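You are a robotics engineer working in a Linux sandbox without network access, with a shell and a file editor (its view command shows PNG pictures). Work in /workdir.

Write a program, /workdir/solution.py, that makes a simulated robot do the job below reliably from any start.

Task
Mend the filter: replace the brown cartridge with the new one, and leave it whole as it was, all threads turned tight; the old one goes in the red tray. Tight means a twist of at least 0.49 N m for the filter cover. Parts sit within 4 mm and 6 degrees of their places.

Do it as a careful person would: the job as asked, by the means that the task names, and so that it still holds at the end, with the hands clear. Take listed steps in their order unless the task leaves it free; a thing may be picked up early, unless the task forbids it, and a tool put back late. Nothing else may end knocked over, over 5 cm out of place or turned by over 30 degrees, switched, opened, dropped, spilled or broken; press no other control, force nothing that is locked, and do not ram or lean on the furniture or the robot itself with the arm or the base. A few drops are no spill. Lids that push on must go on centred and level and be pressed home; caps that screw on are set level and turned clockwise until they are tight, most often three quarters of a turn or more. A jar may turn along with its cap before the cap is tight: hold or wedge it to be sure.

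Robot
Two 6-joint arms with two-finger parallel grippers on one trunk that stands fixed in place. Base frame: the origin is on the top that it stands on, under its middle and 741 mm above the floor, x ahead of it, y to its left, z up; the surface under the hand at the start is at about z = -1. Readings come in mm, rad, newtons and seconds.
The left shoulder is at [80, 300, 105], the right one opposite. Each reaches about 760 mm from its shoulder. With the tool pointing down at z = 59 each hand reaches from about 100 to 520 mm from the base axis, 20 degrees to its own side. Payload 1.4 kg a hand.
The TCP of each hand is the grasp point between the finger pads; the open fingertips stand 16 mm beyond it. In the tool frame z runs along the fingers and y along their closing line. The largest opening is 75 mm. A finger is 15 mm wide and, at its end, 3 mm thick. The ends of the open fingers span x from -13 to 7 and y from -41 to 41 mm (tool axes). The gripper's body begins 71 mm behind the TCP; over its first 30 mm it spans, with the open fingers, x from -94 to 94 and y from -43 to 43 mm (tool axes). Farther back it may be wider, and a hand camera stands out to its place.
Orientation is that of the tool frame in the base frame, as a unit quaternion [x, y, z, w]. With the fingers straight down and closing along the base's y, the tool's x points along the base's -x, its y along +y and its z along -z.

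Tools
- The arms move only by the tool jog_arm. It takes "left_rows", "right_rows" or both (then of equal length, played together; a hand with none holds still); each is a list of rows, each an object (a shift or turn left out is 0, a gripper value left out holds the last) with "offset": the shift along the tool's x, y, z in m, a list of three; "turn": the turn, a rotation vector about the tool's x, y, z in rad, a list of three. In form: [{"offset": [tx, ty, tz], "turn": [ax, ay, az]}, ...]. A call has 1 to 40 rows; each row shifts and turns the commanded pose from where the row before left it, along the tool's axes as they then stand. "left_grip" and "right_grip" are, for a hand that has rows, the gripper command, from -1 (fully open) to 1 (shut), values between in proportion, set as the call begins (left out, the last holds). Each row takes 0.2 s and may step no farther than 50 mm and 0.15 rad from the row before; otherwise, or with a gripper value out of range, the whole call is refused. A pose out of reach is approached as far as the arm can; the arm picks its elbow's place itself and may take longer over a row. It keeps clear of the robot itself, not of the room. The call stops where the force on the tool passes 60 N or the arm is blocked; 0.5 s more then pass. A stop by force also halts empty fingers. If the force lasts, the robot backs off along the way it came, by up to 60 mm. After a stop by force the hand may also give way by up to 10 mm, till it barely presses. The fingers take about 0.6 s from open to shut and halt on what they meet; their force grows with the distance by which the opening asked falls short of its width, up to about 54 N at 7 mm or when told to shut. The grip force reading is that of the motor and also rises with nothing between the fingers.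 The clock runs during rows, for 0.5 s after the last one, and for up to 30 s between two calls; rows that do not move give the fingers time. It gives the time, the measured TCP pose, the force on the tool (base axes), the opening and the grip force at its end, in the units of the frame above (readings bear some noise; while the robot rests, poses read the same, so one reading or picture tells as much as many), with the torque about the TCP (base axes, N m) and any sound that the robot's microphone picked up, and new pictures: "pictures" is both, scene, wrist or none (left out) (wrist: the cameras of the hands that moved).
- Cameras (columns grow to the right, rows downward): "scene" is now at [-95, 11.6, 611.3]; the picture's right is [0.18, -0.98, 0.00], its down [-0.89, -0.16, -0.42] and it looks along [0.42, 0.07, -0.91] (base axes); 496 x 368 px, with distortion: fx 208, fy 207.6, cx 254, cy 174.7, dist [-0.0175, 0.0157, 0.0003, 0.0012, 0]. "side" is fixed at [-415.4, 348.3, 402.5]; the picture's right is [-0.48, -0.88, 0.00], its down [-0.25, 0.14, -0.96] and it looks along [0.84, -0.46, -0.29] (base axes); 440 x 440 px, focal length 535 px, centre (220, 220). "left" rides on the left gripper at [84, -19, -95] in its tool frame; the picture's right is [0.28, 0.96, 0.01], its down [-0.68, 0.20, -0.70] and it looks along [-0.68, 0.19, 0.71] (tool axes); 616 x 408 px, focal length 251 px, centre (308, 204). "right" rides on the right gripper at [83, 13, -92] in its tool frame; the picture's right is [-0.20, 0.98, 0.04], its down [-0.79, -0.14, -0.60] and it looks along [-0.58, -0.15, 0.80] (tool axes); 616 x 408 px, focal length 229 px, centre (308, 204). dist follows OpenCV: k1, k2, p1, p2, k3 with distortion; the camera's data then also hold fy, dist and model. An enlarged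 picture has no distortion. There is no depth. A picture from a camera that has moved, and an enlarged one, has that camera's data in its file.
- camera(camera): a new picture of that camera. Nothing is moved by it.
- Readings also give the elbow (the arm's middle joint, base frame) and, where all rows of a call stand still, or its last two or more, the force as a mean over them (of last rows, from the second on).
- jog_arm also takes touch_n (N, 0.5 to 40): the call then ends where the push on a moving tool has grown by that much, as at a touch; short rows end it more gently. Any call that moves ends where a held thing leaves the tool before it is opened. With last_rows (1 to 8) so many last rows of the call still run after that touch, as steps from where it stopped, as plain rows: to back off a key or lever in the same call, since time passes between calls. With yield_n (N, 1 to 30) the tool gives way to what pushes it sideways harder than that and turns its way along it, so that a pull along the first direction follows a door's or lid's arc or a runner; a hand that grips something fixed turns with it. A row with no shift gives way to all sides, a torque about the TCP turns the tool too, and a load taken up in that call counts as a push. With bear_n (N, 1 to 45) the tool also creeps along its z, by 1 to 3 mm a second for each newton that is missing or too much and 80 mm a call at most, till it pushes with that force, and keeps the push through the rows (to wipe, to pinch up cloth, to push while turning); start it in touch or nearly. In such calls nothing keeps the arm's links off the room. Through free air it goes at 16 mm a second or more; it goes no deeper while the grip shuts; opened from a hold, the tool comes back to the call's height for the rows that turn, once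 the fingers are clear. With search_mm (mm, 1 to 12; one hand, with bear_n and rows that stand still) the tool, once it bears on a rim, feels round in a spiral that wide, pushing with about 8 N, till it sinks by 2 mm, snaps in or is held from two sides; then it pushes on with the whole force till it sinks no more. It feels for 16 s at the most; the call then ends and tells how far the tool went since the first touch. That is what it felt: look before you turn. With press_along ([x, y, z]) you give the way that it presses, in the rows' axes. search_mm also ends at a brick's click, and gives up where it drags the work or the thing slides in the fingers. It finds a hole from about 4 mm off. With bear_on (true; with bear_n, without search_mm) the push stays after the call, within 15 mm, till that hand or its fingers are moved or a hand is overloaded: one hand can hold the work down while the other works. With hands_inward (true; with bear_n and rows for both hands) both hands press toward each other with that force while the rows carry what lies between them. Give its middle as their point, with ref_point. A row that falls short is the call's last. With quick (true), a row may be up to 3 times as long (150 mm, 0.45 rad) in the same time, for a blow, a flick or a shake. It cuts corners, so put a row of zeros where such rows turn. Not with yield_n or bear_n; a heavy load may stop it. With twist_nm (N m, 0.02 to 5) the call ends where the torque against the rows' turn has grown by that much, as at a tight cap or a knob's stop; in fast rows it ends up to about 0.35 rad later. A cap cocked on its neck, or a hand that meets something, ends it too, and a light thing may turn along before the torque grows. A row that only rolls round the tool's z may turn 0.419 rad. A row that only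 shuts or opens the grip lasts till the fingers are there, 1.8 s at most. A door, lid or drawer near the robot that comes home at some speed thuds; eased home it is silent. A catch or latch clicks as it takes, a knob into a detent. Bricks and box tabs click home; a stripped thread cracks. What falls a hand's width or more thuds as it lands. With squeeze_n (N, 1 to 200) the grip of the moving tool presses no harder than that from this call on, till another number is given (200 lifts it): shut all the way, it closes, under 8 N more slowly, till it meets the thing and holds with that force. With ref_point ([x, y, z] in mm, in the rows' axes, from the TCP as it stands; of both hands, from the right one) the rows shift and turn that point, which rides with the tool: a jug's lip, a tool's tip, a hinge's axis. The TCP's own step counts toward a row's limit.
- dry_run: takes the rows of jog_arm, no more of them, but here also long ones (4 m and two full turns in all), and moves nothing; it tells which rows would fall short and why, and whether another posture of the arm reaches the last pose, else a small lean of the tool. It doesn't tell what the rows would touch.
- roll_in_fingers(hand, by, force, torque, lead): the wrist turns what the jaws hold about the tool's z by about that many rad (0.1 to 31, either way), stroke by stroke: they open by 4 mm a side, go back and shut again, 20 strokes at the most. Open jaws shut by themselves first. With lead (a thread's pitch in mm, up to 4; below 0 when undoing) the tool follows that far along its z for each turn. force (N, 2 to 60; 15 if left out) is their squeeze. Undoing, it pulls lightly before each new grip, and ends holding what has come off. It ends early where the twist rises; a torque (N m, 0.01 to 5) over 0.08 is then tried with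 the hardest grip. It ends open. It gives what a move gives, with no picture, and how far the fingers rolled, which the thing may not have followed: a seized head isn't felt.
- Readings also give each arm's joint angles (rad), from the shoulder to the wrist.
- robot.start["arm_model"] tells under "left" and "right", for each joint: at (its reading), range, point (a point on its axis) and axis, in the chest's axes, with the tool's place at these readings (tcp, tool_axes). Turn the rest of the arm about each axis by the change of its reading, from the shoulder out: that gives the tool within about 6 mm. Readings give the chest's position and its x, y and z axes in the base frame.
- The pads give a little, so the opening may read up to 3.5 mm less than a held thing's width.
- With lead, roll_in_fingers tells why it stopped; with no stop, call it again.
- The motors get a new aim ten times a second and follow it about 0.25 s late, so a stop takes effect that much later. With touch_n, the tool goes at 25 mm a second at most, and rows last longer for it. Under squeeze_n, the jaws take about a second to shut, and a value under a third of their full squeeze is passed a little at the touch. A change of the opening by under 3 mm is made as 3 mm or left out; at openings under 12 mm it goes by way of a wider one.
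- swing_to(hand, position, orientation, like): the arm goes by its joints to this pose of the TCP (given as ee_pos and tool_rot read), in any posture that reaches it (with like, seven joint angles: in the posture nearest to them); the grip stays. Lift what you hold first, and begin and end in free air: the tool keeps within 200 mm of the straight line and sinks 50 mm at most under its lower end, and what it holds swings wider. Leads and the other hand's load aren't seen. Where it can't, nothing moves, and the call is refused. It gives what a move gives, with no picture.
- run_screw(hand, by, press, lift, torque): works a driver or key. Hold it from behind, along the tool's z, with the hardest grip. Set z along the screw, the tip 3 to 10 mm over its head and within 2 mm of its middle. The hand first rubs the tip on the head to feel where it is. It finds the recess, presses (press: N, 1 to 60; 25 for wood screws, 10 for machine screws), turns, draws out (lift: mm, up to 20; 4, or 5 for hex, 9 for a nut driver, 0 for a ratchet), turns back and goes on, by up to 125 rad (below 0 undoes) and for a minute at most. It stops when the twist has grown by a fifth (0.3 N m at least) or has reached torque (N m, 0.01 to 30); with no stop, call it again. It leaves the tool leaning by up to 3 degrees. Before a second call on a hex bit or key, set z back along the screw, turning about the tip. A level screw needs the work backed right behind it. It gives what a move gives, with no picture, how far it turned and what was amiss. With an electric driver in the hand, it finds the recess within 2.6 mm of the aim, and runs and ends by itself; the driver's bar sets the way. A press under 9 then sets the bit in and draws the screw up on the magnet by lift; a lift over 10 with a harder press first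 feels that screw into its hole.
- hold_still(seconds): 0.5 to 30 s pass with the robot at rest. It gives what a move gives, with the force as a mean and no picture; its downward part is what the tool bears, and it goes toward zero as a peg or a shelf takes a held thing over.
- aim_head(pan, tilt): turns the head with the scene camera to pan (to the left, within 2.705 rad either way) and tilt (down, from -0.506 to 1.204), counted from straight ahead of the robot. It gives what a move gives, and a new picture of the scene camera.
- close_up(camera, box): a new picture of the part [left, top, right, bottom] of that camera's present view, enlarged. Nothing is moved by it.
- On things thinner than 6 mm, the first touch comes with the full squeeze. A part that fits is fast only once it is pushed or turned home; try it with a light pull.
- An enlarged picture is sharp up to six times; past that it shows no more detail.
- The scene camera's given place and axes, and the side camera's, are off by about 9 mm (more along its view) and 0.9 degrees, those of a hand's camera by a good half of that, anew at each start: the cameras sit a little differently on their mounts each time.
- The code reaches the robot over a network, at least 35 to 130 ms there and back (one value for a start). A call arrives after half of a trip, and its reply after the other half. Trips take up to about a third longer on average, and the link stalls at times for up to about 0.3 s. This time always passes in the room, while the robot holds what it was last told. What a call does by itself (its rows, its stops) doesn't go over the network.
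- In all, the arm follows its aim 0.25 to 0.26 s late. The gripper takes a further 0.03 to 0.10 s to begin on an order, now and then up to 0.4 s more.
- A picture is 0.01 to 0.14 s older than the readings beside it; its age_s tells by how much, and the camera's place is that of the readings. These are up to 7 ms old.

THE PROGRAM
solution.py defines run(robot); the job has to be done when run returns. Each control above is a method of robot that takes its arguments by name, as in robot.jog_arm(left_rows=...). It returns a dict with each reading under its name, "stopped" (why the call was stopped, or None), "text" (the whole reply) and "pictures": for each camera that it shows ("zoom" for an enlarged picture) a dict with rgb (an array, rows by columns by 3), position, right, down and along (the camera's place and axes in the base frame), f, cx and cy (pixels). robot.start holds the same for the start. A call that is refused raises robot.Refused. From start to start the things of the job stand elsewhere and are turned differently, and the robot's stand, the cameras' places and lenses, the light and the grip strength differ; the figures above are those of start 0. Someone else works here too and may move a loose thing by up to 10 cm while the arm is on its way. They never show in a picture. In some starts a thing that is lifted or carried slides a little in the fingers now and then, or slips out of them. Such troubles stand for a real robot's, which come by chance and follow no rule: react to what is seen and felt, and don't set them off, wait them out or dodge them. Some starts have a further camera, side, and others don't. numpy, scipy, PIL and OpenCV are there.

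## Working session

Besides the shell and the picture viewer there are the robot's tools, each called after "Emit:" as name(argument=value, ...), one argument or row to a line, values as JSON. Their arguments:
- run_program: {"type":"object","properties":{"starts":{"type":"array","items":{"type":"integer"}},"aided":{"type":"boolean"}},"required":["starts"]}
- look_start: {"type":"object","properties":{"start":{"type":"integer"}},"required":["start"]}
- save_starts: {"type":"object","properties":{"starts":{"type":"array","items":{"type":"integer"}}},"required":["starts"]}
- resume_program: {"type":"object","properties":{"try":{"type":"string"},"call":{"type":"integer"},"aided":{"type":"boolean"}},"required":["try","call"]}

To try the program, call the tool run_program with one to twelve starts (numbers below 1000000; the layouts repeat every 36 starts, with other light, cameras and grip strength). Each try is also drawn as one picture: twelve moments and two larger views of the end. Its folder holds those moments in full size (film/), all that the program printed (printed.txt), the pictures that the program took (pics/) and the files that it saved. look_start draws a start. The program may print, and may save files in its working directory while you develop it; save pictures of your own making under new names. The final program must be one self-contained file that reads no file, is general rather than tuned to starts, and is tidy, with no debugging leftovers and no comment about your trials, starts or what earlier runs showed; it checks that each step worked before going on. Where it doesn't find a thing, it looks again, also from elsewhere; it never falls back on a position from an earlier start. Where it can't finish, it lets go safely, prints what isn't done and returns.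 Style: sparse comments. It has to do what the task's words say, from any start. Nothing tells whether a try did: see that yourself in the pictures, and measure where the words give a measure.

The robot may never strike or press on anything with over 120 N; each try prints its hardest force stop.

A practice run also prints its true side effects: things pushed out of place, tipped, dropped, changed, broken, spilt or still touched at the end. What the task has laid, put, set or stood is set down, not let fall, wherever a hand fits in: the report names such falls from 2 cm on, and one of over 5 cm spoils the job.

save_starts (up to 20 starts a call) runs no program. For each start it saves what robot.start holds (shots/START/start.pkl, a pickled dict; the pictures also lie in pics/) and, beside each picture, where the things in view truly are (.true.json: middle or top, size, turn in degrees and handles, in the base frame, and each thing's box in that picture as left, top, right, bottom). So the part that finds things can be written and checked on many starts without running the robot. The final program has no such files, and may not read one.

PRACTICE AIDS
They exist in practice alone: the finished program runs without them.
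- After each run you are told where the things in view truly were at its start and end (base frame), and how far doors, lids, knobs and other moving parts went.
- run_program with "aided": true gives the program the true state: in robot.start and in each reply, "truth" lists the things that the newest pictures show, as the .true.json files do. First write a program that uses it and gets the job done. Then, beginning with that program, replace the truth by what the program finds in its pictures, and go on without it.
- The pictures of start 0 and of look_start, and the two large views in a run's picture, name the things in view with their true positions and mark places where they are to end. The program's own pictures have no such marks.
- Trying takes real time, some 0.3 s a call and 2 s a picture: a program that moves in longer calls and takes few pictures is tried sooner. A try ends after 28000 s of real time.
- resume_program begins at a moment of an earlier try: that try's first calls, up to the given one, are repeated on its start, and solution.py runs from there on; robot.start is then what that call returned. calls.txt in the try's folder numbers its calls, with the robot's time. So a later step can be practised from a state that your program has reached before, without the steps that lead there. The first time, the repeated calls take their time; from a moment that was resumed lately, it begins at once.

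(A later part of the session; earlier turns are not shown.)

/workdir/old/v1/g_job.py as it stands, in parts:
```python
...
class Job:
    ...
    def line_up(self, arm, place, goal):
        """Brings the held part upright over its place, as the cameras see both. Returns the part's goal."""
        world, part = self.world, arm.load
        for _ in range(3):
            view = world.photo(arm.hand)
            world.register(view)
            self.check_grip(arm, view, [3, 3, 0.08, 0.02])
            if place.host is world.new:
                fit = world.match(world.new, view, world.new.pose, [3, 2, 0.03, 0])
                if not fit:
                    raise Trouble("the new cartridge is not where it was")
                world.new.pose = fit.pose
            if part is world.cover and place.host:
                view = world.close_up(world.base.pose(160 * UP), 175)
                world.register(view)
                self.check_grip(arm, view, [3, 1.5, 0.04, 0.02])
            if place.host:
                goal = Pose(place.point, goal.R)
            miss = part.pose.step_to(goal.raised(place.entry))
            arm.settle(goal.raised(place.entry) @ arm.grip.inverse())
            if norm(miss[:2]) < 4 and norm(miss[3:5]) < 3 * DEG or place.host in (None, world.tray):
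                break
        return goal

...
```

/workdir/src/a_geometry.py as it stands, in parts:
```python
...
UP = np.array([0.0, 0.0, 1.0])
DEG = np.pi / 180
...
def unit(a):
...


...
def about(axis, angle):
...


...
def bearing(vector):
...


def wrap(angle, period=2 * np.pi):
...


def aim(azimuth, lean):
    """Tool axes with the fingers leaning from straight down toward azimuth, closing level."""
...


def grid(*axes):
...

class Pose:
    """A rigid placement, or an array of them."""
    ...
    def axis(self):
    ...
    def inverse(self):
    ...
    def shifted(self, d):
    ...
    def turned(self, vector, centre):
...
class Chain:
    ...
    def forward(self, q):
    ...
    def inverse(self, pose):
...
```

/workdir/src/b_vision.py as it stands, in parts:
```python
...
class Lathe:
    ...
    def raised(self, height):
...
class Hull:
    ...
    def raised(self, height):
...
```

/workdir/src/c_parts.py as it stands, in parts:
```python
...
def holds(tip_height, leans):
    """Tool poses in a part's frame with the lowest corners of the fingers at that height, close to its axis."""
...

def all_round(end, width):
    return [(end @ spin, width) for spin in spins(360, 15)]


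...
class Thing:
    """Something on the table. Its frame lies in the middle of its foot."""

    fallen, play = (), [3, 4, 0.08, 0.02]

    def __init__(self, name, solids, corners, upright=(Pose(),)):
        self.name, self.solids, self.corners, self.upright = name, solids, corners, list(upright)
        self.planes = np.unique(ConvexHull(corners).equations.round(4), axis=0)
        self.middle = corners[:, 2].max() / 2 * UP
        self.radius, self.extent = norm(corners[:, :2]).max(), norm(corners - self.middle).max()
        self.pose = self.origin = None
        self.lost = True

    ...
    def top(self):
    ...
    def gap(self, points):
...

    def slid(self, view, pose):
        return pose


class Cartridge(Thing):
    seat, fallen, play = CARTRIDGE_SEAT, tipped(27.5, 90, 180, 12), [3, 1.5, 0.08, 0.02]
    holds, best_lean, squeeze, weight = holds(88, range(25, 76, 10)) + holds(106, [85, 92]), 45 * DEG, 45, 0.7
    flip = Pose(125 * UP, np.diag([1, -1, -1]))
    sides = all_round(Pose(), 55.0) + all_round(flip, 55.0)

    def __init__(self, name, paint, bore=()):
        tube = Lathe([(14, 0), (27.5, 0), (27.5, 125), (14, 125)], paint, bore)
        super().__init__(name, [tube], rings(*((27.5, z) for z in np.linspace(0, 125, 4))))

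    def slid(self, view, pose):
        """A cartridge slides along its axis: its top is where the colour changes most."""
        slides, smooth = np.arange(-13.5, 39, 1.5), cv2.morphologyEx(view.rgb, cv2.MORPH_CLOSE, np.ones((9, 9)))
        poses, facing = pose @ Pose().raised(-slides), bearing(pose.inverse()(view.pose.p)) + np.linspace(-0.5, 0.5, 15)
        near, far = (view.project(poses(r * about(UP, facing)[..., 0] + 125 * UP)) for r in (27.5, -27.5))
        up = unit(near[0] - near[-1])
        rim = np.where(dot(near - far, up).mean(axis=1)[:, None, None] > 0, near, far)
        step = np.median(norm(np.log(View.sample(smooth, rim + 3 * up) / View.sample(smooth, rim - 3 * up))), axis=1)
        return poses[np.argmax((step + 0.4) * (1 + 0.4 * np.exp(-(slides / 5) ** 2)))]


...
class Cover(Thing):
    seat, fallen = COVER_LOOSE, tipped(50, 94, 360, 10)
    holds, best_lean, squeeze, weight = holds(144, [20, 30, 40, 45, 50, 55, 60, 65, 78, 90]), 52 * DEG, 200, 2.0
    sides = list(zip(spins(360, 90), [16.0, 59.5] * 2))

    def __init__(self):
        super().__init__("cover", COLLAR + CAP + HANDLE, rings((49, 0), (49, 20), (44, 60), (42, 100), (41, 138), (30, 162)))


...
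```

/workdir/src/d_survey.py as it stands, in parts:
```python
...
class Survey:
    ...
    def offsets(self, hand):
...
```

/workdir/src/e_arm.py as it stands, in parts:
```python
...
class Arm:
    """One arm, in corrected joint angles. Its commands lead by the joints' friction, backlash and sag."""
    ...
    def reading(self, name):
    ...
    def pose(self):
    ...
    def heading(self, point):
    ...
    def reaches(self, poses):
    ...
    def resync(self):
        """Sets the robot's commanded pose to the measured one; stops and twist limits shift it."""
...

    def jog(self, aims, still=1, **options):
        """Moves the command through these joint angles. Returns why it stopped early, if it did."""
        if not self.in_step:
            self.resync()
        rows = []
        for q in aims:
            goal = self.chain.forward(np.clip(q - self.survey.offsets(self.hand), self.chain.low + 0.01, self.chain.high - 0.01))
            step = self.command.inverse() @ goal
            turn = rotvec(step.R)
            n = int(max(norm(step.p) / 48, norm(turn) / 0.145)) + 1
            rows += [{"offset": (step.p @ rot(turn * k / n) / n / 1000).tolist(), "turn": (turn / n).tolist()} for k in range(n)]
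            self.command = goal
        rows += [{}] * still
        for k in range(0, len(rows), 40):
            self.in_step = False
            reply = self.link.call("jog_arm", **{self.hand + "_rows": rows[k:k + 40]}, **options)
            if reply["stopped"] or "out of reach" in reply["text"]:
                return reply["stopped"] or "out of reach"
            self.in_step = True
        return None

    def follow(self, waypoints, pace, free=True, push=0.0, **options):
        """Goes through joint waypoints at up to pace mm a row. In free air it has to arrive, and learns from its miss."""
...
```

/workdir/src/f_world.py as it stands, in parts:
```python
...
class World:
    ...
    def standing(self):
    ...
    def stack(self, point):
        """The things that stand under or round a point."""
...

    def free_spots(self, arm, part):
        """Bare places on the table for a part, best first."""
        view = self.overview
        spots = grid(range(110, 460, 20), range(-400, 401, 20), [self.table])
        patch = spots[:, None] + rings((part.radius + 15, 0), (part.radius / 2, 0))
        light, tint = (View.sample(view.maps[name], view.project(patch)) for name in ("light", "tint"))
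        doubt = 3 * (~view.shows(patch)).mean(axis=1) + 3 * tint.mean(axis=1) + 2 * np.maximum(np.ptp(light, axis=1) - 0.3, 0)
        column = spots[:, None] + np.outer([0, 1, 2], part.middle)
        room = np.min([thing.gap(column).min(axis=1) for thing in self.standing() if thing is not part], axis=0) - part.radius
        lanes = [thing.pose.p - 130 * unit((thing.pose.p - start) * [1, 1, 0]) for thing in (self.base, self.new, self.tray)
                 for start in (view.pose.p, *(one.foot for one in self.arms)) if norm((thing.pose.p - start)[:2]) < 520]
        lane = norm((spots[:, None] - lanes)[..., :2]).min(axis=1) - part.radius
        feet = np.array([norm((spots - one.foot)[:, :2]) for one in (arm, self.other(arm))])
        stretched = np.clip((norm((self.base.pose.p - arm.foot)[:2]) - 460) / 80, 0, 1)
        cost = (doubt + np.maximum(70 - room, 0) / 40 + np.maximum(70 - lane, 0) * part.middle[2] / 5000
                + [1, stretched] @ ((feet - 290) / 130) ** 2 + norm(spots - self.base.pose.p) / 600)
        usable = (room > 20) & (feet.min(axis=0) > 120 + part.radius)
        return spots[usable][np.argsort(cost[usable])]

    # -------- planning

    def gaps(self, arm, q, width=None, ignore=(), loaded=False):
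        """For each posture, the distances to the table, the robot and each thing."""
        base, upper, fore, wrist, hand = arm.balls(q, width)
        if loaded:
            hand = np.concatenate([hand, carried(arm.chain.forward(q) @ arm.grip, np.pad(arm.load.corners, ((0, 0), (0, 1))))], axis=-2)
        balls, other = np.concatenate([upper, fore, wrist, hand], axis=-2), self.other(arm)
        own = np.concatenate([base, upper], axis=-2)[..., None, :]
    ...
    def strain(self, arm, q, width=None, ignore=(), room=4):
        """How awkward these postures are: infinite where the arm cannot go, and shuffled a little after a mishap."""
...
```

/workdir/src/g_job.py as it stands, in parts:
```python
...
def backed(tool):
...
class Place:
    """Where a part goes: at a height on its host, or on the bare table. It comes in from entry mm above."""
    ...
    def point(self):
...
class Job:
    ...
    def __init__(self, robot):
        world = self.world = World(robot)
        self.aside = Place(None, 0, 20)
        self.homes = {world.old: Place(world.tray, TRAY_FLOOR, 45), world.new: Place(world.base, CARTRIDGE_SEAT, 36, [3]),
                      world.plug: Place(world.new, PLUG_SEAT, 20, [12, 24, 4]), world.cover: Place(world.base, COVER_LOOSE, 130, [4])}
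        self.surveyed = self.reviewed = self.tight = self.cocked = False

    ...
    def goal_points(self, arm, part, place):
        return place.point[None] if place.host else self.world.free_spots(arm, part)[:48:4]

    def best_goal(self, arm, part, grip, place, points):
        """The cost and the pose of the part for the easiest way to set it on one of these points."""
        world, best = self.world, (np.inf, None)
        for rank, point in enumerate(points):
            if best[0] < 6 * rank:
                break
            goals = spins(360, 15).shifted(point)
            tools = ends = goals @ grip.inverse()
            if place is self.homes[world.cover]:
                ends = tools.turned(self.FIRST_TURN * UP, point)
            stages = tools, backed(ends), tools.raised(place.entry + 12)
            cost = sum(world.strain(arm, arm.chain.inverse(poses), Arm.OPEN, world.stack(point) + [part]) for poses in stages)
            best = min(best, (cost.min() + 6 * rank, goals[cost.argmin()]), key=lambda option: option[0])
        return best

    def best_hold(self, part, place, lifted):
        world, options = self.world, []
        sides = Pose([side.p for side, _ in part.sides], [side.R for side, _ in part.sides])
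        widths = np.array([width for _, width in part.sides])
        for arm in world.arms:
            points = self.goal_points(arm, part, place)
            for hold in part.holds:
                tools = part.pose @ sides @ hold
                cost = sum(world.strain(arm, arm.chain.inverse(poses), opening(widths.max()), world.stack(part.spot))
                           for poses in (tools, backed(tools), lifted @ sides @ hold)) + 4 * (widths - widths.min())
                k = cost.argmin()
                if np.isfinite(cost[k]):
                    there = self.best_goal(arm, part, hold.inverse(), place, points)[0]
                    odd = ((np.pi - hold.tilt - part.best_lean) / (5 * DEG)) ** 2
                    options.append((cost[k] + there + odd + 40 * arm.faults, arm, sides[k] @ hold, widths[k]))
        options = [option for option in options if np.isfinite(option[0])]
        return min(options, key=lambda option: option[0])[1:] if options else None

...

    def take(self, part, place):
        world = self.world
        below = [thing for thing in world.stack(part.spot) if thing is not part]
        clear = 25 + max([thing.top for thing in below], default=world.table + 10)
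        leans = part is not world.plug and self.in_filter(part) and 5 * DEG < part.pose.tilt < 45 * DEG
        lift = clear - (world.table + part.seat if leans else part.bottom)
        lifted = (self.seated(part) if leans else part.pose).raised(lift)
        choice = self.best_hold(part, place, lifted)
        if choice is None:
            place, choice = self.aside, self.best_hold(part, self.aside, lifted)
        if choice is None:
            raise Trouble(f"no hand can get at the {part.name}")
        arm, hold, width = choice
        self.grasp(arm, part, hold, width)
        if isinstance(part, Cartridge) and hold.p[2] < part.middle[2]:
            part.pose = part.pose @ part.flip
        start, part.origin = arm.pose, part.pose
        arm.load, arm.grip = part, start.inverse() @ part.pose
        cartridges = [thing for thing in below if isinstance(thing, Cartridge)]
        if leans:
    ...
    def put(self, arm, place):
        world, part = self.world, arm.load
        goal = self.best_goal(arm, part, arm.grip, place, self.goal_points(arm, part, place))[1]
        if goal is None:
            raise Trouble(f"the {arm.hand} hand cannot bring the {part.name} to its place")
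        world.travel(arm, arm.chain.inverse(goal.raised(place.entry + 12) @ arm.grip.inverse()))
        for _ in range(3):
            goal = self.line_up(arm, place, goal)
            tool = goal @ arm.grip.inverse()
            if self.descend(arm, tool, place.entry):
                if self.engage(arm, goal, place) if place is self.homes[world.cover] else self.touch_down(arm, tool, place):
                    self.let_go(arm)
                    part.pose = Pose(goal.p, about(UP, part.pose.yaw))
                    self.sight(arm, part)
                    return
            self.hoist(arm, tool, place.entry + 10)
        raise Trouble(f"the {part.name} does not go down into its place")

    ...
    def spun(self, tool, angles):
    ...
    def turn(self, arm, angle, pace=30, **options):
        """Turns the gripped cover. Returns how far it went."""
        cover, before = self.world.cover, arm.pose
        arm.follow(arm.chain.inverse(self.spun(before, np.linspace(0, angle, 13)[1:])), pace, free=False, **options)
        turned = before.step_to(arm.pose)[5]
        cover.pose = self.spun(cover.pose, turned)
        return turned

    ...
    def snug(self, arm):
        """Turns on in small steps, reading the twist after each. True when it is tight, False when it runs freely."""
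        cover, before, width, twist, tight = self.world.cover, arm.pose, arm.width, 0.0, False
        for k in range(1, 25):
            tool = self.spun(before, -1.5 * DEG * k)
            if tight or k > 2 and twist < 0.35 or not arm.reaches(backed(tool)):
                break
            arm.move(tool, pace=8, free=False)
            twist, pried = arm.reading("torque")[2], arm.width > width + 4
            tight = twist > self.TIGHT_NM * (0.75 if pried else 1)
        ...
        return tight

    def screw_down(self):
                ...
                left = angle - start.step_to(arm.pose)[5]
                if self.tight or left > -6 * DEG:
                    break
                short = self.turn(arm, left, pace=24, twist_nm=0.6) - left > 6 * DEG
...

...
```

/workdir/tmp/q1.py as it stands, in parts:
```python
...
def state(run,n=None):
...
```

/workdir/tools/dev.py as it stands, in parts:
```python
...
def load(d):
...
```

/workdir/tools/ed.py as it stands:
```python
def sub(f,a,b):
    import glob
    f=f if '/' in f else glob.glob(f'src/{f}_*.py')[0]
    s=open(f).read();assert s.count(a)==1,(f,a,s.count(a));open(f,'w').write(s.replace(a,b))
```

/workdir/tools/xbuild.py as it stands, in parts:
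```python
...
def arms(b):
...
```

```bash
cd /workdir && python3 tmp/t2.py | tr '|' '\n' | cut -c1-80 | paste - - | cut -c1-160; for r in 030_start154 035_start189; do echo == $r; grep -n -B8 -A6 "snug " runs/$r/log.txt | tail -22 | sed -E 's/ +/ /g' | cut -c1-190; done
```

```text
017:0 r 27  0.21 w16 max 0.07 false 0 	 017:37 l 29  0.24 w16 max 0.1 false 5 
 017:39 l 27 16 0.74 w17 max 1.27 false 0 	 017:42 l 27  0.19 w16 max 1.18 false 0 
 017:45 l 28 19 1.54 w28 max 1.7 false 0 	 017:48 r 26  0.21 w16 max 0.16 false 0 
 017:49 l 27 14 0.2 w16 max 1.25 false 0 	 017:51 l 26 17 0.47 w17 max 1.66 false 2 
 017:55 r 28  0.13 w60 max 0.13 false 0 	 023:47 r 23  0.22 w60 max 0.19 false 0 
 023:73 l 28 17 0.44 w17 max 1.52 false 8 	 023:74 r 27  0.21 w16 max 0.14 false 0 
 023:76 l 11  0.21 w16 max 0.16 false 0 	 023:77 l 27  0.19 w16 max 0.13 false 0 
 023:79 l 26  0.18 w16 max 1.16 false 0 	 023:80 l 26  0.18 w16 max 0.13 false 0 
 023:82 l 7  0.16 w16 max 0.18 false 2 	 023:88 l 26 15 0.24 w17 max 1.52 false 3 
 023:89 l 21  0.19 w16 max 0.1 false 1 	 023:90 r 27  0.32 w15 max 0.14 false 0 
 024:110 l 26 13 0.3 w16 max 1.21 false 0 	 024:111 r 28  0.21 w16 max 0.08 false 0 
 024:112 r 27  0.27 w16 max 0.18 false 2 	 024:113 l 27  3.47 w35 max 1.65 false 0 
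 024:114 l 26  4.45 w37 max 1.58 false 0 	 024:121 r 40  0.21 w16 max 0.2 false 0 
 024:127 r 29  0.18 w60 max 0.18 false 0 	 024:83 l 6  0.19 w16 max 0.15 false 0 
 030:144 l 26  0.15 w16 max 0.13 false 0 	 030:145 l 27 16 0.43 w17 max 1.97 false 0 
 030:146 l 26 14 0.53 w17 max 1.27 false 1 	 030:147 l 27 17 0.55 w17 max 1.24 false 0 
 030:148 l 26 12 0.33 w16 max 1.36 false 0 	 030:149 l 27  0.2 w16 max 0.14 false 0 
 030:150 l 26  0.18 w16 max 1.35 false 1 	 030:151 l 26 15 0.34 w17 max 1.62 false 0 
 030:152 l 27  0.21 w16 max 0.21 false 7 	 030:153 l 15  0.21 w16 max 0.21 false 3 
 030:154 l 26  5.43 w39 max 1.41 false 0 	 035:181 l 27  0.16 w16 max 0.07 false 1 
 035:182 r 27  0.17 w16 max 0.14 false 0 	 035:183 l 27 17 0.43 w17 max 1.47 false 2 
 035:185 l 27 18 0.4 w16 max 1.25 false 0 	 035:189 l 29  3.14 w38 max 0.11 false 0 
 035:192 r 26  0.17 w16 max 0.1 false 2 	 
== 030_start154
624- 534 875 grasp left cover
625- 535 880 follow> l[311 -39 234] az-3 ln50 e[-1.5 -0.8 -0.1]0.3 F[-1 7 -5] Tz-0.11 w48 
626- 536 880 match> cover left ok q0.90 L362 d[-0.2 0.1 0.5][-0.0 0.2 0.6] at[353.7 -39.6 102.3] y178 t0.2 T[339 -43 104] y-3 t0 
627- 537 882 follow> l[348 -39 195] az-2 ln50 e[0.7 0.6 0.1]0.3 F[-1 -0 3] Tz0.1 w48 
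628- 538 883 follow> l[349 -40 179] az-2 ln50 e[1.3 -0.6 -1.5]0.4 F[2 -7 4] Tz0.09 w48 
629- 539 884 fingers> l 0 -> 15.5 force 51.1 at[349.0 -39.5 178.7] 
630- 540 892 follow> l[349 -33 183] az-84 ln47 e[-5.7 1.7 4.9]24.1 F[-15 -10 2] Tz5.43 w39 
631- 540 892 turn> -91 -> -70.6 T[339 -43 104] y-31 t0 
632: 540 892 snug left
633- 541 893 follow> l[348 -33 183] az-84 ln47 e[-0.7 -0.2 0.9]4.0 F[-9 -0 -3] Tz1.41 w37 
634- 541 893 snug> True 
635- 544 896 fingers> l 69 -> 69.2 force 0.0 at[348.0 -35.3 187.3] 
636- 545 898 follow> l[345 -2 244] az-83 ln47 e[0.6 0.8 0.4]0.1 F[-1 -0 -4] Tz0.05 w69 
637- 546 898 match> cover left ok q0.87 L382 d[-0.4 -1.8 -0.3][-0.3 0.0 36.9] at[353.5 -41.5 101.2] y146 t0.3 T[339 -43 104] y-31 t0 
638- 546 898 review 
== 035_start189
668- 575 985 TEXT ['stopped in row 5 (left hand): the held thing left the tool; the commanded pose is now the measured one']
669- 575 985 follow> l[380 -86 200] az-94 ln54 e[6.9 0.5 14.7]2.3 F[-0 -0 1] Tz0.0 w0 
670- 577 987 follow> l[375 -91 199] az-96 ln55 e[1.9 -5.0 13.5]2.9 F[-6 5 -1] Tz0.11 w0 
671- 577 987 snug> False 
672- 578 989 follow> l[375 -91 199] az-104 ln55 e[-0.4 0.6 0.1]0.2 F[-10 5 -4] Tz0.09 w0 
673- 578 989 turn> -8 -> -7.9 T[369 -95 107] y-47 t0 
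--
690- 594 1016 follow> l[348 -61 233] az-48 ln50 e[-0.5 2.6 -4.3]0.5 F[-4 5 -4] Tz-0.09 w48 
691- 595 1016 match> cover left ok q0.90 L380 d[0.8 -2.1 0.6][-0.3 0.0 3.2] at[376.9 -96.6 105.8] y135 t0.3 T[369 -95 107] y-47 t0 
692- 596 1018 follow> l[370 -89 195] az-45 ln49 e[-1.6 0.6 -3.3]0.8 F[-2 5 -4] Tz-0.11 w48 
693- 597 1019 follow> l[371 -90 181] az-45 ln50 e[0.1 -0.7 -2.3]0.3 F[5 -6 3] Tz-0.06 w48 
694- 598 1020 fingers> l 0 -> 15.6 force 52.3 at[371.6 -90.6 180.9] 
695- 599 1022 TEXT ['stopped in row 4 (left hand): the torque grew by the amount asked; the commanded pose is now the measured one']
696- 599 1022 follow> l[372 -91 180] az-48 ln50 e[-3.8 -2.0 0.0]48.7 F[1 -2 0] Tz0.09 w16 
697- 599 1022 turn> -51 -> -2.3 T[369 -95 107] y-47 t0 
698: 599 1022 snug left
699- 601 1024 follow> l[372 -91 180] az-48 ln50 e[-0.1 -0.2 -0.1]1.5 F[-0 -7 -0] Tz0.73 w16 
700- 602 1025 follow> l[372 -91 181] az-48 ln50 e[-0.2 -0.5 0.2]3.0 F[2 -8 2] Tz0.93 w16 
701- 603 1026 follow> l[372 -91 180] az-49 ln50 e[-0.6 -0.7 0.0]3.6 F[0 -8 3] Tz1.18 w16 
702- 604 1028 follow> l[372 -91 180] az-50 ln50 e[-0.6 -0.7 -0.1]4.3 F[-1 -8 0] Tz1.38 w16 
703- 604 1028 snug> True 
704- 607 1031 fingers> l 48 -> 48.3 force 0.0 at[371.2 -92.0 180.3] 
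```

```bash
cd /workdir && cat tools/offline.py tools/dev.py | cut -c1-220; cat > tmp/t3.py <<'E'
exec(open('tmp/q1.py').read())
for run in '024_start113 024_start114 030_start154 035_start189 030_start145 030_start146 030_start147 030_start148 030_start151 035_start183 035_start185'.split():
    r=load(run);C=r['calls']
    k=[i for i,c in enumerate(C) if c[1].get('twist_nm')==0.6]
    h=lambda c:'left' if 'left_rows' in c[1] else 'right'
    i=max(k,key=lambda i:C[i][2][h(C[i])+'_torque'][2]);H=h(C[i])
    J,w=state(run,i);arm=w.arms[H=='right']
    J0,w0=state(run,i-1);a0=w0.arms[H=='right']
    m=[m for m in r['moves'] if m['n']<=i and m['hand']==H][-1]
    arm.drag=a0.drag;arm.command=arm.chain.forward(m['cmd']);arm.in_step=True;R0=arm.command.R
    got=[]
    def call(name,**kw):
        got.extend(kw[H+'_rows']);return dict(stopped=None,text='')
    w.link.call=call
    J.turn(arm,-90*DEG,pace=24)
    T=np.array([x['turn'] for x in got if x])
    print(run,C[i][2][H+'_torque'][2],'first',np.round(R0@T[0]/DEG,2),'2nd',np.round(R0@T[1]/DEG,2),'sum',np.round(unit(R0@T.sum(0)),2),'T0',C[i-1][2][H+'_torque'])
E
python3 tmp/t3.py 2>&1 | cut -c1-200
```

```text
exec(open('tools/dev.py').read())
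class R: Refused=KeyError
def setup(st):
    s,T=shot(st);r=R();r.start=s;J=Job(r);w=J.world
    for th,n in ((w.cover,'filter cover'),(w.plug,'yellow guide plug'),(w.old,'brown cartridge'),(w.new,'cartridge'),(w.tray,'red tray')): th.pose=tpose(T[n]);th.lost=False
    w.leaflet.pose=tpose(T['leaflet'])@Pose(R=about(UP,np.pi/2));w.survey.state[:4]=[*w.cover.pose.p[:2],w.tray.pose.p[2],w.cover.pose.yaw];w.base.pose=w.survey.base(w.survey.state)
    for a in w.arms: setq(w,a,a.rest)
    w.overview=w.view('scene',s['pictures']['scene'])
    return J,w
def setq(w,a,q,width=None):
    P=a.chain.forward(q);w.link.readings[a.hand+'_ee_pos']=P.p;w.link.readings[a.hand+'_tool_rot']=Rotation.from_matrix(P.R).as_quat()
    if width: w.link.readings[a.hand+'_gripper_width']=width
import pickle,glob,sys,json,time
for f in sorted(glob.glob('src/*.py')): exec(compile(open(f).read(),f,'exec'))
np.set_printoptions(precision=2,suppress=True,linewidth=220)
def load(d):
    r=pickle.load(open(f'runs/{d}/rec.pkl','rb'))
    files=sorted((f for f in glob.glob(f'runs/{d}/pics/*.png') if '/000_' not in f),key=lambda f:int(f.split('/')[-1].split('_')[0]))
    for c in r['cases']:
        c['run']=d
        for x in c['views']: x['file']=files[x['picture']['index']] if x['picture']['index']<len(files) else None
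    return r
def ungroup(g): return [([globals()[s[0]](*s[1:]) for s in solids],Pose(*at)) for solids,at in g]
def unview(x):
    v=View(x['name'],{**x['picture'],'rgb':cv2.imread(x['file'])[:,:,::-1]},x['grey']);v.pose=Pose(*x['pose']);v.fingers=ungroup(x['fingers'])
    for m in x['masks']: v.mask(m.astype(float))
    return v
def refit(c):
    views=[unview(x) for x in c['views']];(solids,guess),=ungroup(c['solids']);others=ungroup(c['others'])
    return Fit(views[0],solids,guess,c['doubt'],c['pivot'],others),views,solids,others
def shot(st):
    s=pickle.load(open(f'shots/{st}/start.pkl','rb'));T={}
    for f in glob.glob(f'shots/{st}/pics/*.true.json'):
        for t in json.load(open(f))['things']: T[t['name']]=t
    return s,T
SHOTS=sorted(int(p.split('/')[1]) for p in glob.glob('shots/*/start.pkl'))
def truth(r): return {t['name']:t for t in r['truth']}
def tpose(t): return Pose([*t['centre'][:2],t['foot_top_z'][0]],about(UP,t['yaw']*DEG))
def draw(v,items,k=2,flip=False,gain=1.3):
    im=cv2.resize(np.clip(v.rgb*gain,0,255).astype(np.uint8),None,fx=k,fy=k,interpolation=cv2.INTER_CUBIC)
    for i,(solids,pose) in enumerate(items):
        o=Outline(v,solids,pose,[x for j,x in enumerate(items) if j!=i],max(2.0,4/k/v.scale(pose.p)))
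        if not len(o.points): continue
        off,st=o.edges(3)
        for uv,a,b,sh in zip(o.uv,off,st,v.shows(o.points)):
            if sh: cv2.circle(im,tuple(np.round(((uv+0.5)*k-0.5)*16).astype(int)),14,(0,255,0) if abs(a)<1.2 and b>0.12 else (255,0,0),-1,cv2.LINE_AA,4)
    return im[::-1,::-1].copy() if flip else im
def save(ims,cols,name='tmp/a.png'):
    h=max(i.shape[0] for i in ims);w=max(i.shape[1] for i in ims);rows=(len(ims)+cols-1)//cols
    M=np.zeros((h*rows,w*cols,3),np.uint8)
    for k,i in enumerate(ims): M[k//cols*h:k//cols*h+i.shape[0],k%cols*w:k%cols*w+i.shape[1]]=i
    cv2.imwrite(name,M[:,:,::-1])
024_start113 3.47 first [ 0.6 -0.1 -0.1] 2nd [-0.  -0.  -0.2] sum [-0.  -0.1 -1. ] T0 [0.0, 0.06, 0.02]
024_start114 4.45 first [ 1.4 -0.5 -0.5] 2nd [ 0. -0.  0.] sum [ 0.  -0.1 -1. ] T0 [0.34, -0.12, 0.13]
030_start154 5.43 first [ 0.1 -0.1 -0.1] 2nd [-0.   0.  -0.4] sum [-0. -0. -1.] T0 [0.14, 0.32, 0.12]
035_start189 3.14 first [ 0.2  0.  -0. ] 2nd [ 0.   0.  -0.6] sum [ 0. -0. -1.] T0 [0.16, -0.19, 0.11]
030_start145 0.43 first [ 0.4 -0.1 -0.4] 2nd [ 0.   0.  -0.7] sum [ 0. -0. -1.] T0 [0.13, 0.11, 0.16]
030_start146 0.53 first [ 0.3 -0.1 -0.3] 2nd [-0.   0.  -0.8] sum [-0. -0. -1.] T0 [0.19, 0.12, 0.03]
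030_start147 0.55 first [ 1.  -0.1 -0.9] 2nd [-0.  -0.  -0.6] sum [ 0.  -0.1 -1. ] T0 [0.13, 0.29, -0.09]
030_start148 0.33 first [-0.1 -0.3 -0.4] 2nd [-0.  -0.  -0.8] sum [-0.  -0.1 -1. ] T0 [-0.03, 0.01, 0.17]
030_start151 0.34 first [ 0.8 -0.1 -0.7] 2nd [ 0.  -0.  -0.8] sum [ 0. -0. -1.] T0 [0.0, -0.08, 0.09]
035_start183 0.43 first [ 1.3 -0.2 -1.1] 2nd [-0.  -0.  -0.6] sum [ 0.  -0.1 -1. ] T0 [0.44, -0.13, 0.13]
035_start185 0.4 first [ 1.6 -0.2 -1.2] 2nd [-0.  -0.1 -0.7] sum [ 0.  -0.1 -1. ] T0 [0.1, -0.01, -0.08]
```

```bash
cd /workdir && cat > tmp/p.py <<'E'
exec(open('tools/ed.py').read())
sub('e','''    def jog(self, aims, still=1, **options):
        """Moves the command through these joint angles. Returns why it stopped early, if it did."""
        if not self.in_step:
            self.resync()
        rows = []
        for q in aims:
            goal = self.chain.forward(np.clip(q - self.survey.offsets(self.hand), self.chain.low + 0.01, self.chain.high - 0.01))
            step''','''    def jog(self, aims, still=1, twist_axis=None, **options):
        """Moves the command through these joint angles. Returns why it stopped early, if it did."""
        if not self.in_step:
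            self.resync()
        chain, rows = self.chain, []
        goals = [chain.forward(np.clip(q - self.survey.offsets(self.hand), chain.low + 0.01, chain.high - 0.01)) for q in aims]
        if twist_axis is not None:  # a twist limit goes by the first row's turn
            goals.insert(0, self.command.turned(0.3 * DEG * twist_axis, self.command.p))
        for goal in goals:
            step''')
sub('g','''        arm.follow(arm.chain.inverse(self.spun(before, np.linspace(0, angle, 13)[1:])), pace, free=False, **options)
''','''        sweep = self.spun(before, np.linspace(0, angle, 13)[1:])
        arm.follow(arm.chain.inverse(sweep), pace, free=False, twist_axis=np.sign(angle) * UP, **options)
''')
sub('g','''        cover, before, width, twist, tight = self.world.cover, arm.pose, arm.width, 0.0, False
        for k in range(1, 25):
            tool = self.spun(before, -1.5 * DEG * k)
            if tight or k > 2 and twist < 0.35 or not arm.reaches(backed(tool)):''','''        cover, before, width, twist = self.world.cover, arm.pose, arm.width, arm.reading("torque")[2]
        tight = twist > self.TIGHT_NM
        for k in range(1, 25):
            tool = self.spun(before, -1.5 * DEG * k)
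            if tight or k > 2 and twist < 0.35 or not arm.reaches(backed(tool)):''')
sub('g','''                if self.tight or left > -6 * DEG:
''','''                if self.tight or left > -6 * DEG or not arm.gripping:
''')
E
python3 tmp/p.py; python3 tools/build.py; python3 tmp/q2.py | cut -c1-200; python3 tmp/q1.py show 035_start184 035_start186 035_start187 035_start188 035_start190 035_start191; sed -n 1,163p src/a_geometry.py | grep -n "def \|class " | cut -c1-120
```

```text
1940 lines
184 plug [61.9 43.7  8.5] tilt 1 bearing -174 xz 0.02 bottom -0
    regular left 0 (-16, 'red tray', 45)
    regular right 0 (-10, 'mast', 45)
186 old [276.9  14.   19.4] tilt 88 bearing 145 xz -1.00 bottom -4
    regular left 0 (-15, 'red tray', 92)
    regular right 0 (-7, 'filter', 75)
    rough left 0 (2, 'red tray', 90)
    rough right 1 (7, 'red tray', 120)
187 cover [435.9 194.   42.9] tilt 94 bearing -33 xz -0.35 bottom -0
    regular left 0 (-99,)
    regular right 0 (-20, 'leaflet', 78)
    rough left 22 (51, 'red tray', 120)
    rough right 27 (33, 'table', 90)
188 cover [343.6 511.5  33.5] tilt 94 bearing 90 xz 0.09 bottom -2
    regular left 0 (-99,)
    regular right 0 (-99,)
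    rough left 48 (56, 'table', 120)
    rough right 0 (-99,)
190 cover [122.  -41.9  46.7] tilt 86 bearing 158 xz 0.04 bottom -1
    regular left 0 (-62, 'mast', 90)
    regular right 0 (-62, 'mast', 90)
    rough left 11 (35, 'table', 90)
    rough right 32 (58, 'guide plug', 120)
191 cover [ 286.4 -309.7   43.4] tilt 94 bearing -176 xz -0.99 bottom -1
    regular left 0 (-24, 'table', 90)
    regular right 0 (-44, 'table', 60)
    rough left 3 (11, 'guide plug', 90)
    rough right 26 (45, 'table', 90)
17:def norm(a):
21:def dot(a, b):
25:def unit(a):
29:def rot(vector):
33:def rotvec(R):
37:def about(axis, angle):
41:def apply(R, vector):
45:def angle_about(axis, a, b):
49:def bearing(vector):
53:def wrap(angle, period=2 * np.pi):
57:def aim(azimuth, lean):
62:def grid(*axes):
66:class Pose:
69:    def __init__(self, p=(0, 0, 0), R=np.eye(3)):
73:    def __matmul__(self, other):
76:    def __call__(self, points):
79:    def __getitem__(self, k):
82:    def __len__(self):
86:    def axis(self):
90:    def yaw(self):
94:    def tilt(self):
97:    def inverse(self):
101:    def shifted(self, d):
104:    def raised(self, height):
107:    def turned(self, vector, centre):
111:    def righted(self):
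114:    def step_to(self, other, pivot=(0, 0, 0)):
118:def spins(stop, step):
122:class Chain:
125:    def __init__(self, start, hand):
136:    def links(self, q):
140:    def forward(self, q):
143:    def inverse(self, pose):
160:    def margin(self, q):
```

View /workdir/tmp/a.png

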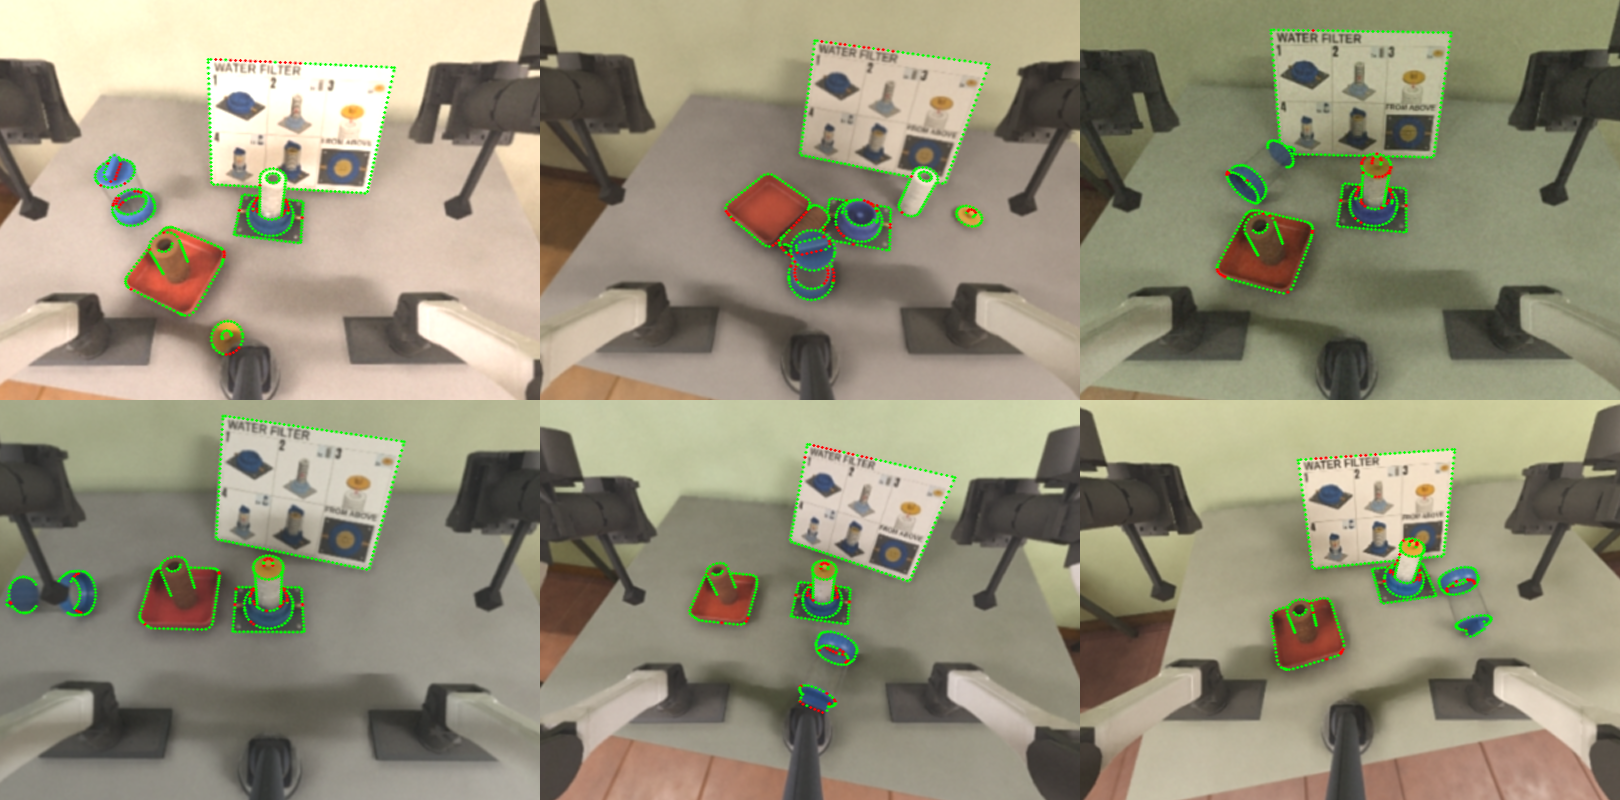

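```bash
cd /workdir && mkdir -p old/v4 && cp src/*.py old/v4/ && cat > tmp/p.py <<'E'
exec(open('tools/ed.py').read())
sub('c','''def all_round(end, width):
''','''def pinches(middle, radius):
    """Tool poses across a part's middle, with the fingertips a little short of its axis."""
    tip = np.array([-0.3 * radius, 0, 0])
    across = [Pose(tip + z * UP, aim(0.0, lean * DEG)) @ Pose(-16 * UP) for lean, z in grid([65, 90, 115], [-20, 0, 20])]
    return [Pose(middle * UP, np.diag([1, way, way])) @ tool for way in (1, -1) for tool in across]


def all_round(end, width):
''')
sub('c','''    fallen, play = (), [3, 4, 0.08, 0.02]
''','''    fallen, pinches, play = (), (), [3, 4, 0.08, 0.02]
''')
sub('c','''    def slid(self, view, pose):
        return pose
''','''    def laid_out(self, heading):
        """Poses in which it lies over the origin, with its top roughly in that direction."""
        lying = Pose(R=about(UP, heading + np.arange(-75, 76, 25) * DEG)) @ self.fallen[0].shifted([-self.middle[2], 0, 0])
        return gathered([pose @ side for pose in lying for side, _ in self.sides])

    def slid(self, view, pose):
        return pose
''')
sub('c','''    sides = all_round(Pose(), 55.0) + all_round(flip, 55.0)
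''','''    sides = all_round(Pose(), 55.0) + all_round(flip, 55.0)
    pinches, flanks = pinches(62.5, 27.5), all_round(Pose(), 53.0)
''')
sub('c','''    sides = list(zip(spins(360, 90), [16.0, 59.5] * 2))
''','''    sides = list(zip(spins(360, 90), [16.0, 59.5] * 2))
    pinches, flanks = pinches(81, 40), all_round(Pose(), 73.0)
''')
sub('a','''def spins(stop, step):
''','''def gathered(poses):
    return Pose([pose.p for pose in poses], [pose.R for pose in poses])


def spins(stop, step):
''')
s=open('src/f_world.py').read();a=s.index('    def free_spots');b=s.index('    # -------- planning')
t=s[a:b].replace('part.radius','radius').replace('(self, arm, part)','(self, arm, part, radius)')
open('src/f_world.py','w').write(s[:a]+t+s[b:])
sub('g','''        self.aside = Place(None, 0, 20)
''','''        self.aside, self.flat = Place(None, 0, 20), Place(None, 0, 20)
''')
sub('g','''        return place.point[None] if place.host else self.world.free_spots(arm, part)[:48:4]
''','''        if place.host:
            return place.point[None]
        return self.world.free_spots(arm, part, part.extent if place is self.flat else part.radius)[:48:4]
''')
sub('g','''            goals = spins(360, 15).shifted(point)
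''','''            goals = (part.laid_out(arm.heading(point)) if place is self.flat else spins(360, 15)).shifted(point)
''')
sub('g','''        sides = Pose([side.p for side, _ in part.sides], [side.R for side, _ in part.sides])
        widths = np.array([width for _, width in part.sides])
''','''        faces, ways = (part.flanks, part.pinches) if place is self.flat else (part.sides, part.holds)
        sides, widths = gathered([side for side, _ in faces]), np.array([width for _, width in faces])
''')
sub('g','''            for hold in part.holds:
''','''            for hold in ways:
''')
sub('g','''    def take(self, part, place):
        world = self.world
''','''    def take(self, part, target):
        """Picks a part up. Where no hold suits its target, it is to be stood aside or laid out first."""
        world = self.world
''')
sub('g','''        choice = self.best_hold(part, place, lifted)
        if choice is None:
            place, choice = self.aside, self.best_hold(part, self.aside, lifted)
        if choice is None:
''','''        for place in [target, self.aside] + ([self.flat] if part.pinches and part.pose.tilt > 45 * DEG else []):
            if choice := self.best_hold(part, place, lifted):
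                break
        else:
''')
sub('g','''                    part.pose = Pose(goal.p, about(UP, part.pose.yaw))
''','''                    part.pose = goal if place is self.flat else Pose(goal.p, about(UP, part.pose.yaw))
''')
E
python3 tmp/p.py; cat > tmp/q3.py <<'E'
exec(open('tmp/q1.py').read())
for run,name in (('186','old'),('187','cover'),('188','cover'),('190','cover'),('191','cover')):
    J,w=state('035_start'+run);part=getattr(w,name);t=time.time()
    c=J.best_hold(part,J.flat,part.pose.raised(35));print(run,c and (c[0].hand,(part.pose@c[1]).p,round(180-(part.pose@c[1]).tilt/DEG)),round(time.time()-t))
    if c:
        arm=c[0];cost,goal=J.best_goal(arm,part,c[1].inverse(),J.flat,J.goal_points(arm,part,J.flat));part.pose=goal
        print('   goal',round(cost),part.centre,round(wrap(bearing(goal.axis)-arm.heading(part.centre))/DEG),round(part.bottom-w.table,1),[bool(J.best_hold(part,p,goal.raised(35))) for p in (J.homes[part],J.aside)])
E
python3 tmp/q3.py; for s in 186 187 188 190 191; do grep -m1 "INJECTED" runs/035_start$s/log.txt; done
```

```text
186 ('right', array([257.8,  19.8,  43.7]), 15) 0
   goal 84 [250.  340.   20.5] -75 -0.8 [True, False]
187 ('right', array([410.8, 188.9,  65.9]), 40) 1
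   goal 0 [ 309.8 -360.    42.2] 25 -1.8 [True, True]
188 ('left', array([331.7, 513.2,  58.8]), 25) 0
   goal 3 [149.8 100.1  33.5] 50 -1.8 [False, False]
190 ('right', array([137.3, -62.2,  70. ]), 28) 1
   goal 8 [ 289.9 -280.2   36. ] 50 -1.8 [True, True]
191 ('right', array([ 304.6, -312.3,   72.6]), 9) 1
   goal 29 [ 310.  -399.8   42.8] -75 -1.8 [True, True]
 276  513   TROUBLE INJECTED drop
 195  400   TROUBLE INJECTED drop
 383  574   TROUBLE INJECTED drop
 417  623   TROUBLE INJECTED drop
 386  602   TROUBLE INJECTED drop
```

```bash
cd /workdir && cat > tmp/p.py <<'E'
exec(open('tools/ed.py').read())
sub('c','''    def laid_out(self, heading):
        """Poses in which it lies over the origin, with its top roughly in that direction."""
        lying = Pose(R=about(UP, heading + np.arange(-75, 76, 25) * DEG)) @ self.fallen[0].shifted([-self.middle[2], 0, 0])
        return gathered([pose @ side for pose in lying for side, _ in self.sides])

''','')
sub('g','''    def best_goal(self, arm, part, grip, place, points):
''','''    def laid_out(self, arm, part, point):
        """Poses in which a part may lie on a point, and how awkward each is to take by its top."""
        lying = (spins(360, 30) @ part.fallen[0].shifted([-part.middle[2], 0, 0])).shifted(point)
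        tools = lying @ part.holds[-1]
        cost = sum(self.world.strain(arm, arm.chain.inverse(poses), Arm.OPEN, [part]) for poses in (tools, backed(tools)))
        return gathered([pose @ side for pose in lying for side, _ in part.sides]), np.repeat(cost, len(part.sides))

    def best_goal(self, arm, part, grip, place, points):
''')
sub('g','''            goals = (part.laid_out(arm.heading(point)) if place is self.flat else spins(360, 15)).shifted(point)
''','''            goals, cost = self.laid_out(arm, part, point) if place is self.flat else (spins(360, 15).shifted(point), 0)
''')
sub('g','''            cost = sum(world.strain(arm, arm.chain.inverse(poses), Arm.OPEN, world.stack(point) + [part]) for poses in stages)
''','''            cost += sum(world.strain(arm, arm.chain.inverse(poses), Arm.OPEN, world.stack(point) + [part]) for poses in stages)
''')
E
python3 tmp/p.py; python3 tmp/q3.py
cat > tmp/q4.py <<'E'
exec(open('tmp/q1.py').read())
rng=np.random.default_rng(1)
from collections import Counter
for name in ('cover','new'):
  n=Counter()
  for run in ('187','188','190','191','186'):
    J,w=state('035_start'+run);part=getattr(w,name);k=0
    while k<10:
        P=Pose([rng.uniform(120,480),rng.uniform(-400,400),w.table],about(UP,rng.uniform(0,7)))@part.fallen[0].shifted([-part.middle[2],0,0])@Pose(R=about(UP,rng.uniform(0,7)))
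        part.pose=P
        if min(t.gap(P(part.corners)).min() for t in w.standing() if t is not part)<0: continue
        k+=1;p0=part.centre
        if any(J.best_hold(part,p,P.raised(35)) for p in (J.homes[part],J.aside)): n['direct']+=1;continue
        c=J.best_hold(part,J.flat,P.raised(35))
        if not c: n['none']+=1;print('none',run,p0);continue
        arm=c[0];cost,goal=J.best_goal(arm,part,c[1].inverse(),J.flat,J.goal_points(arm,part,J.flat))
        if goal is None: n['nogoal']+=1;continue
        part.pose=goal
        n['two' if any(J.best_hold(part,p,goal.raised(35)) for p in (J.homes[part],J.aside)) else 'stuck']+=1
  print(name,n)
E
time python3 tmp/q4.py
```

```text
186 None 1
187 ('right', array([416.9, 186.1,  64.2]), 48) 1
   goal 9 [ 309.9 -360.2   42.2] 74 -1.8 [True, True]
188 ('left', array([326.6, 499.6,  54.7]), 49) 1
   goal 39 [149.8  99.9  33.5] 96 -1.8 [True, True]
190 ('right', array([137.3, -62.2,  70. ]), 28) 1
   goal 17 [ 289.9 -320.2   36. ] 65 -1.8 [True, True]
191 ('right', array([ 298.6, -319.2,   68.7]), 37) 1
   goal 30 [ 310.2 -399.9   42.8] -128 -1.8 [True, True]
none 190 [192.3 390.7  36. ]
none 190 [ 132.2 -250.4   36. ]
none 190 [ 136.5 -260.3   36. ]
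none 191 [ 127.1 -334.7   42.8]
none 186 [ 144.7 -336.2   37.3]
cover Counter({'two': 28, 'direct': 17, 'none': 5})
none 191 [ 132.7 -371.3   25.9]
new Counter({'direct': 45, 'two': 4, 'none': 1})
real	0m48.318s
user	0m48.340s
sys	0m0.180s
```

```bash
cd /workdir && python3 tools/build.py 035_start187:195 035_start188:383 035_start190:417 035_start191:386
```

```text
1971 lines
```

Emit:
resume_program(
  try="035_start191",
  call=386,
  aided=true,
)

```text
start 191: the program ran to its end; ended at 1294 s after 415 calls; force stops 0; side effects: none; picture: runs/036_start191/film.png
truly, at the start (base frame, mm): cartridge middle [238.0, -348.0, 62.0], turned 139.0 degrees; yellow guide plug middle [383.0, -165.0, 148.0], turned -81.0 degrees; filter cover middle [383.0, -165.0, 111.0], turned -81.0 degrees; brown cartridge middle [383.0, -165.0, 82.0], turned -81.0 degrees; scrap top [213.0, 103.0, 3.0], turned -73.0 degrees; leaflet middle [556.0, -89.0, 132.0], turned -83.0 degrees; red tray middle [213.0, 103.0, 17.0], turned -73.0 degrees
truly, at the end (base frame, mm): cartridge middle [384.0, -164.0, 82.0], turned -160.0 degrees; yellow guide plug middle [385.0, -163.0, 148.0], turned -90.0 degrees; filter cover middle [383.0, -165.0, 111.0], turned 45.0 degrees; brown cartridge middle [216.0, 104.0, 66.0], turned -30.0 degrees; scrap top [213.0, 103.0, 3.0], turned -73.0 degrees; red tray middle [213.0, 103.0, 17.0], turned -73.0 degrees; leaflet middle [556.0, -89.0, 132.0], turned -83.0 degrees
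Mishap: the cover slipped out of the right hand.
Mishap: the cover is not where it was.
Mishap: the right hand did not get hold of the cover.
Mishap: the cover is not turned as it seemed.
Mishap: the right hand did not get hold of the cover.
The filter is mended.
```

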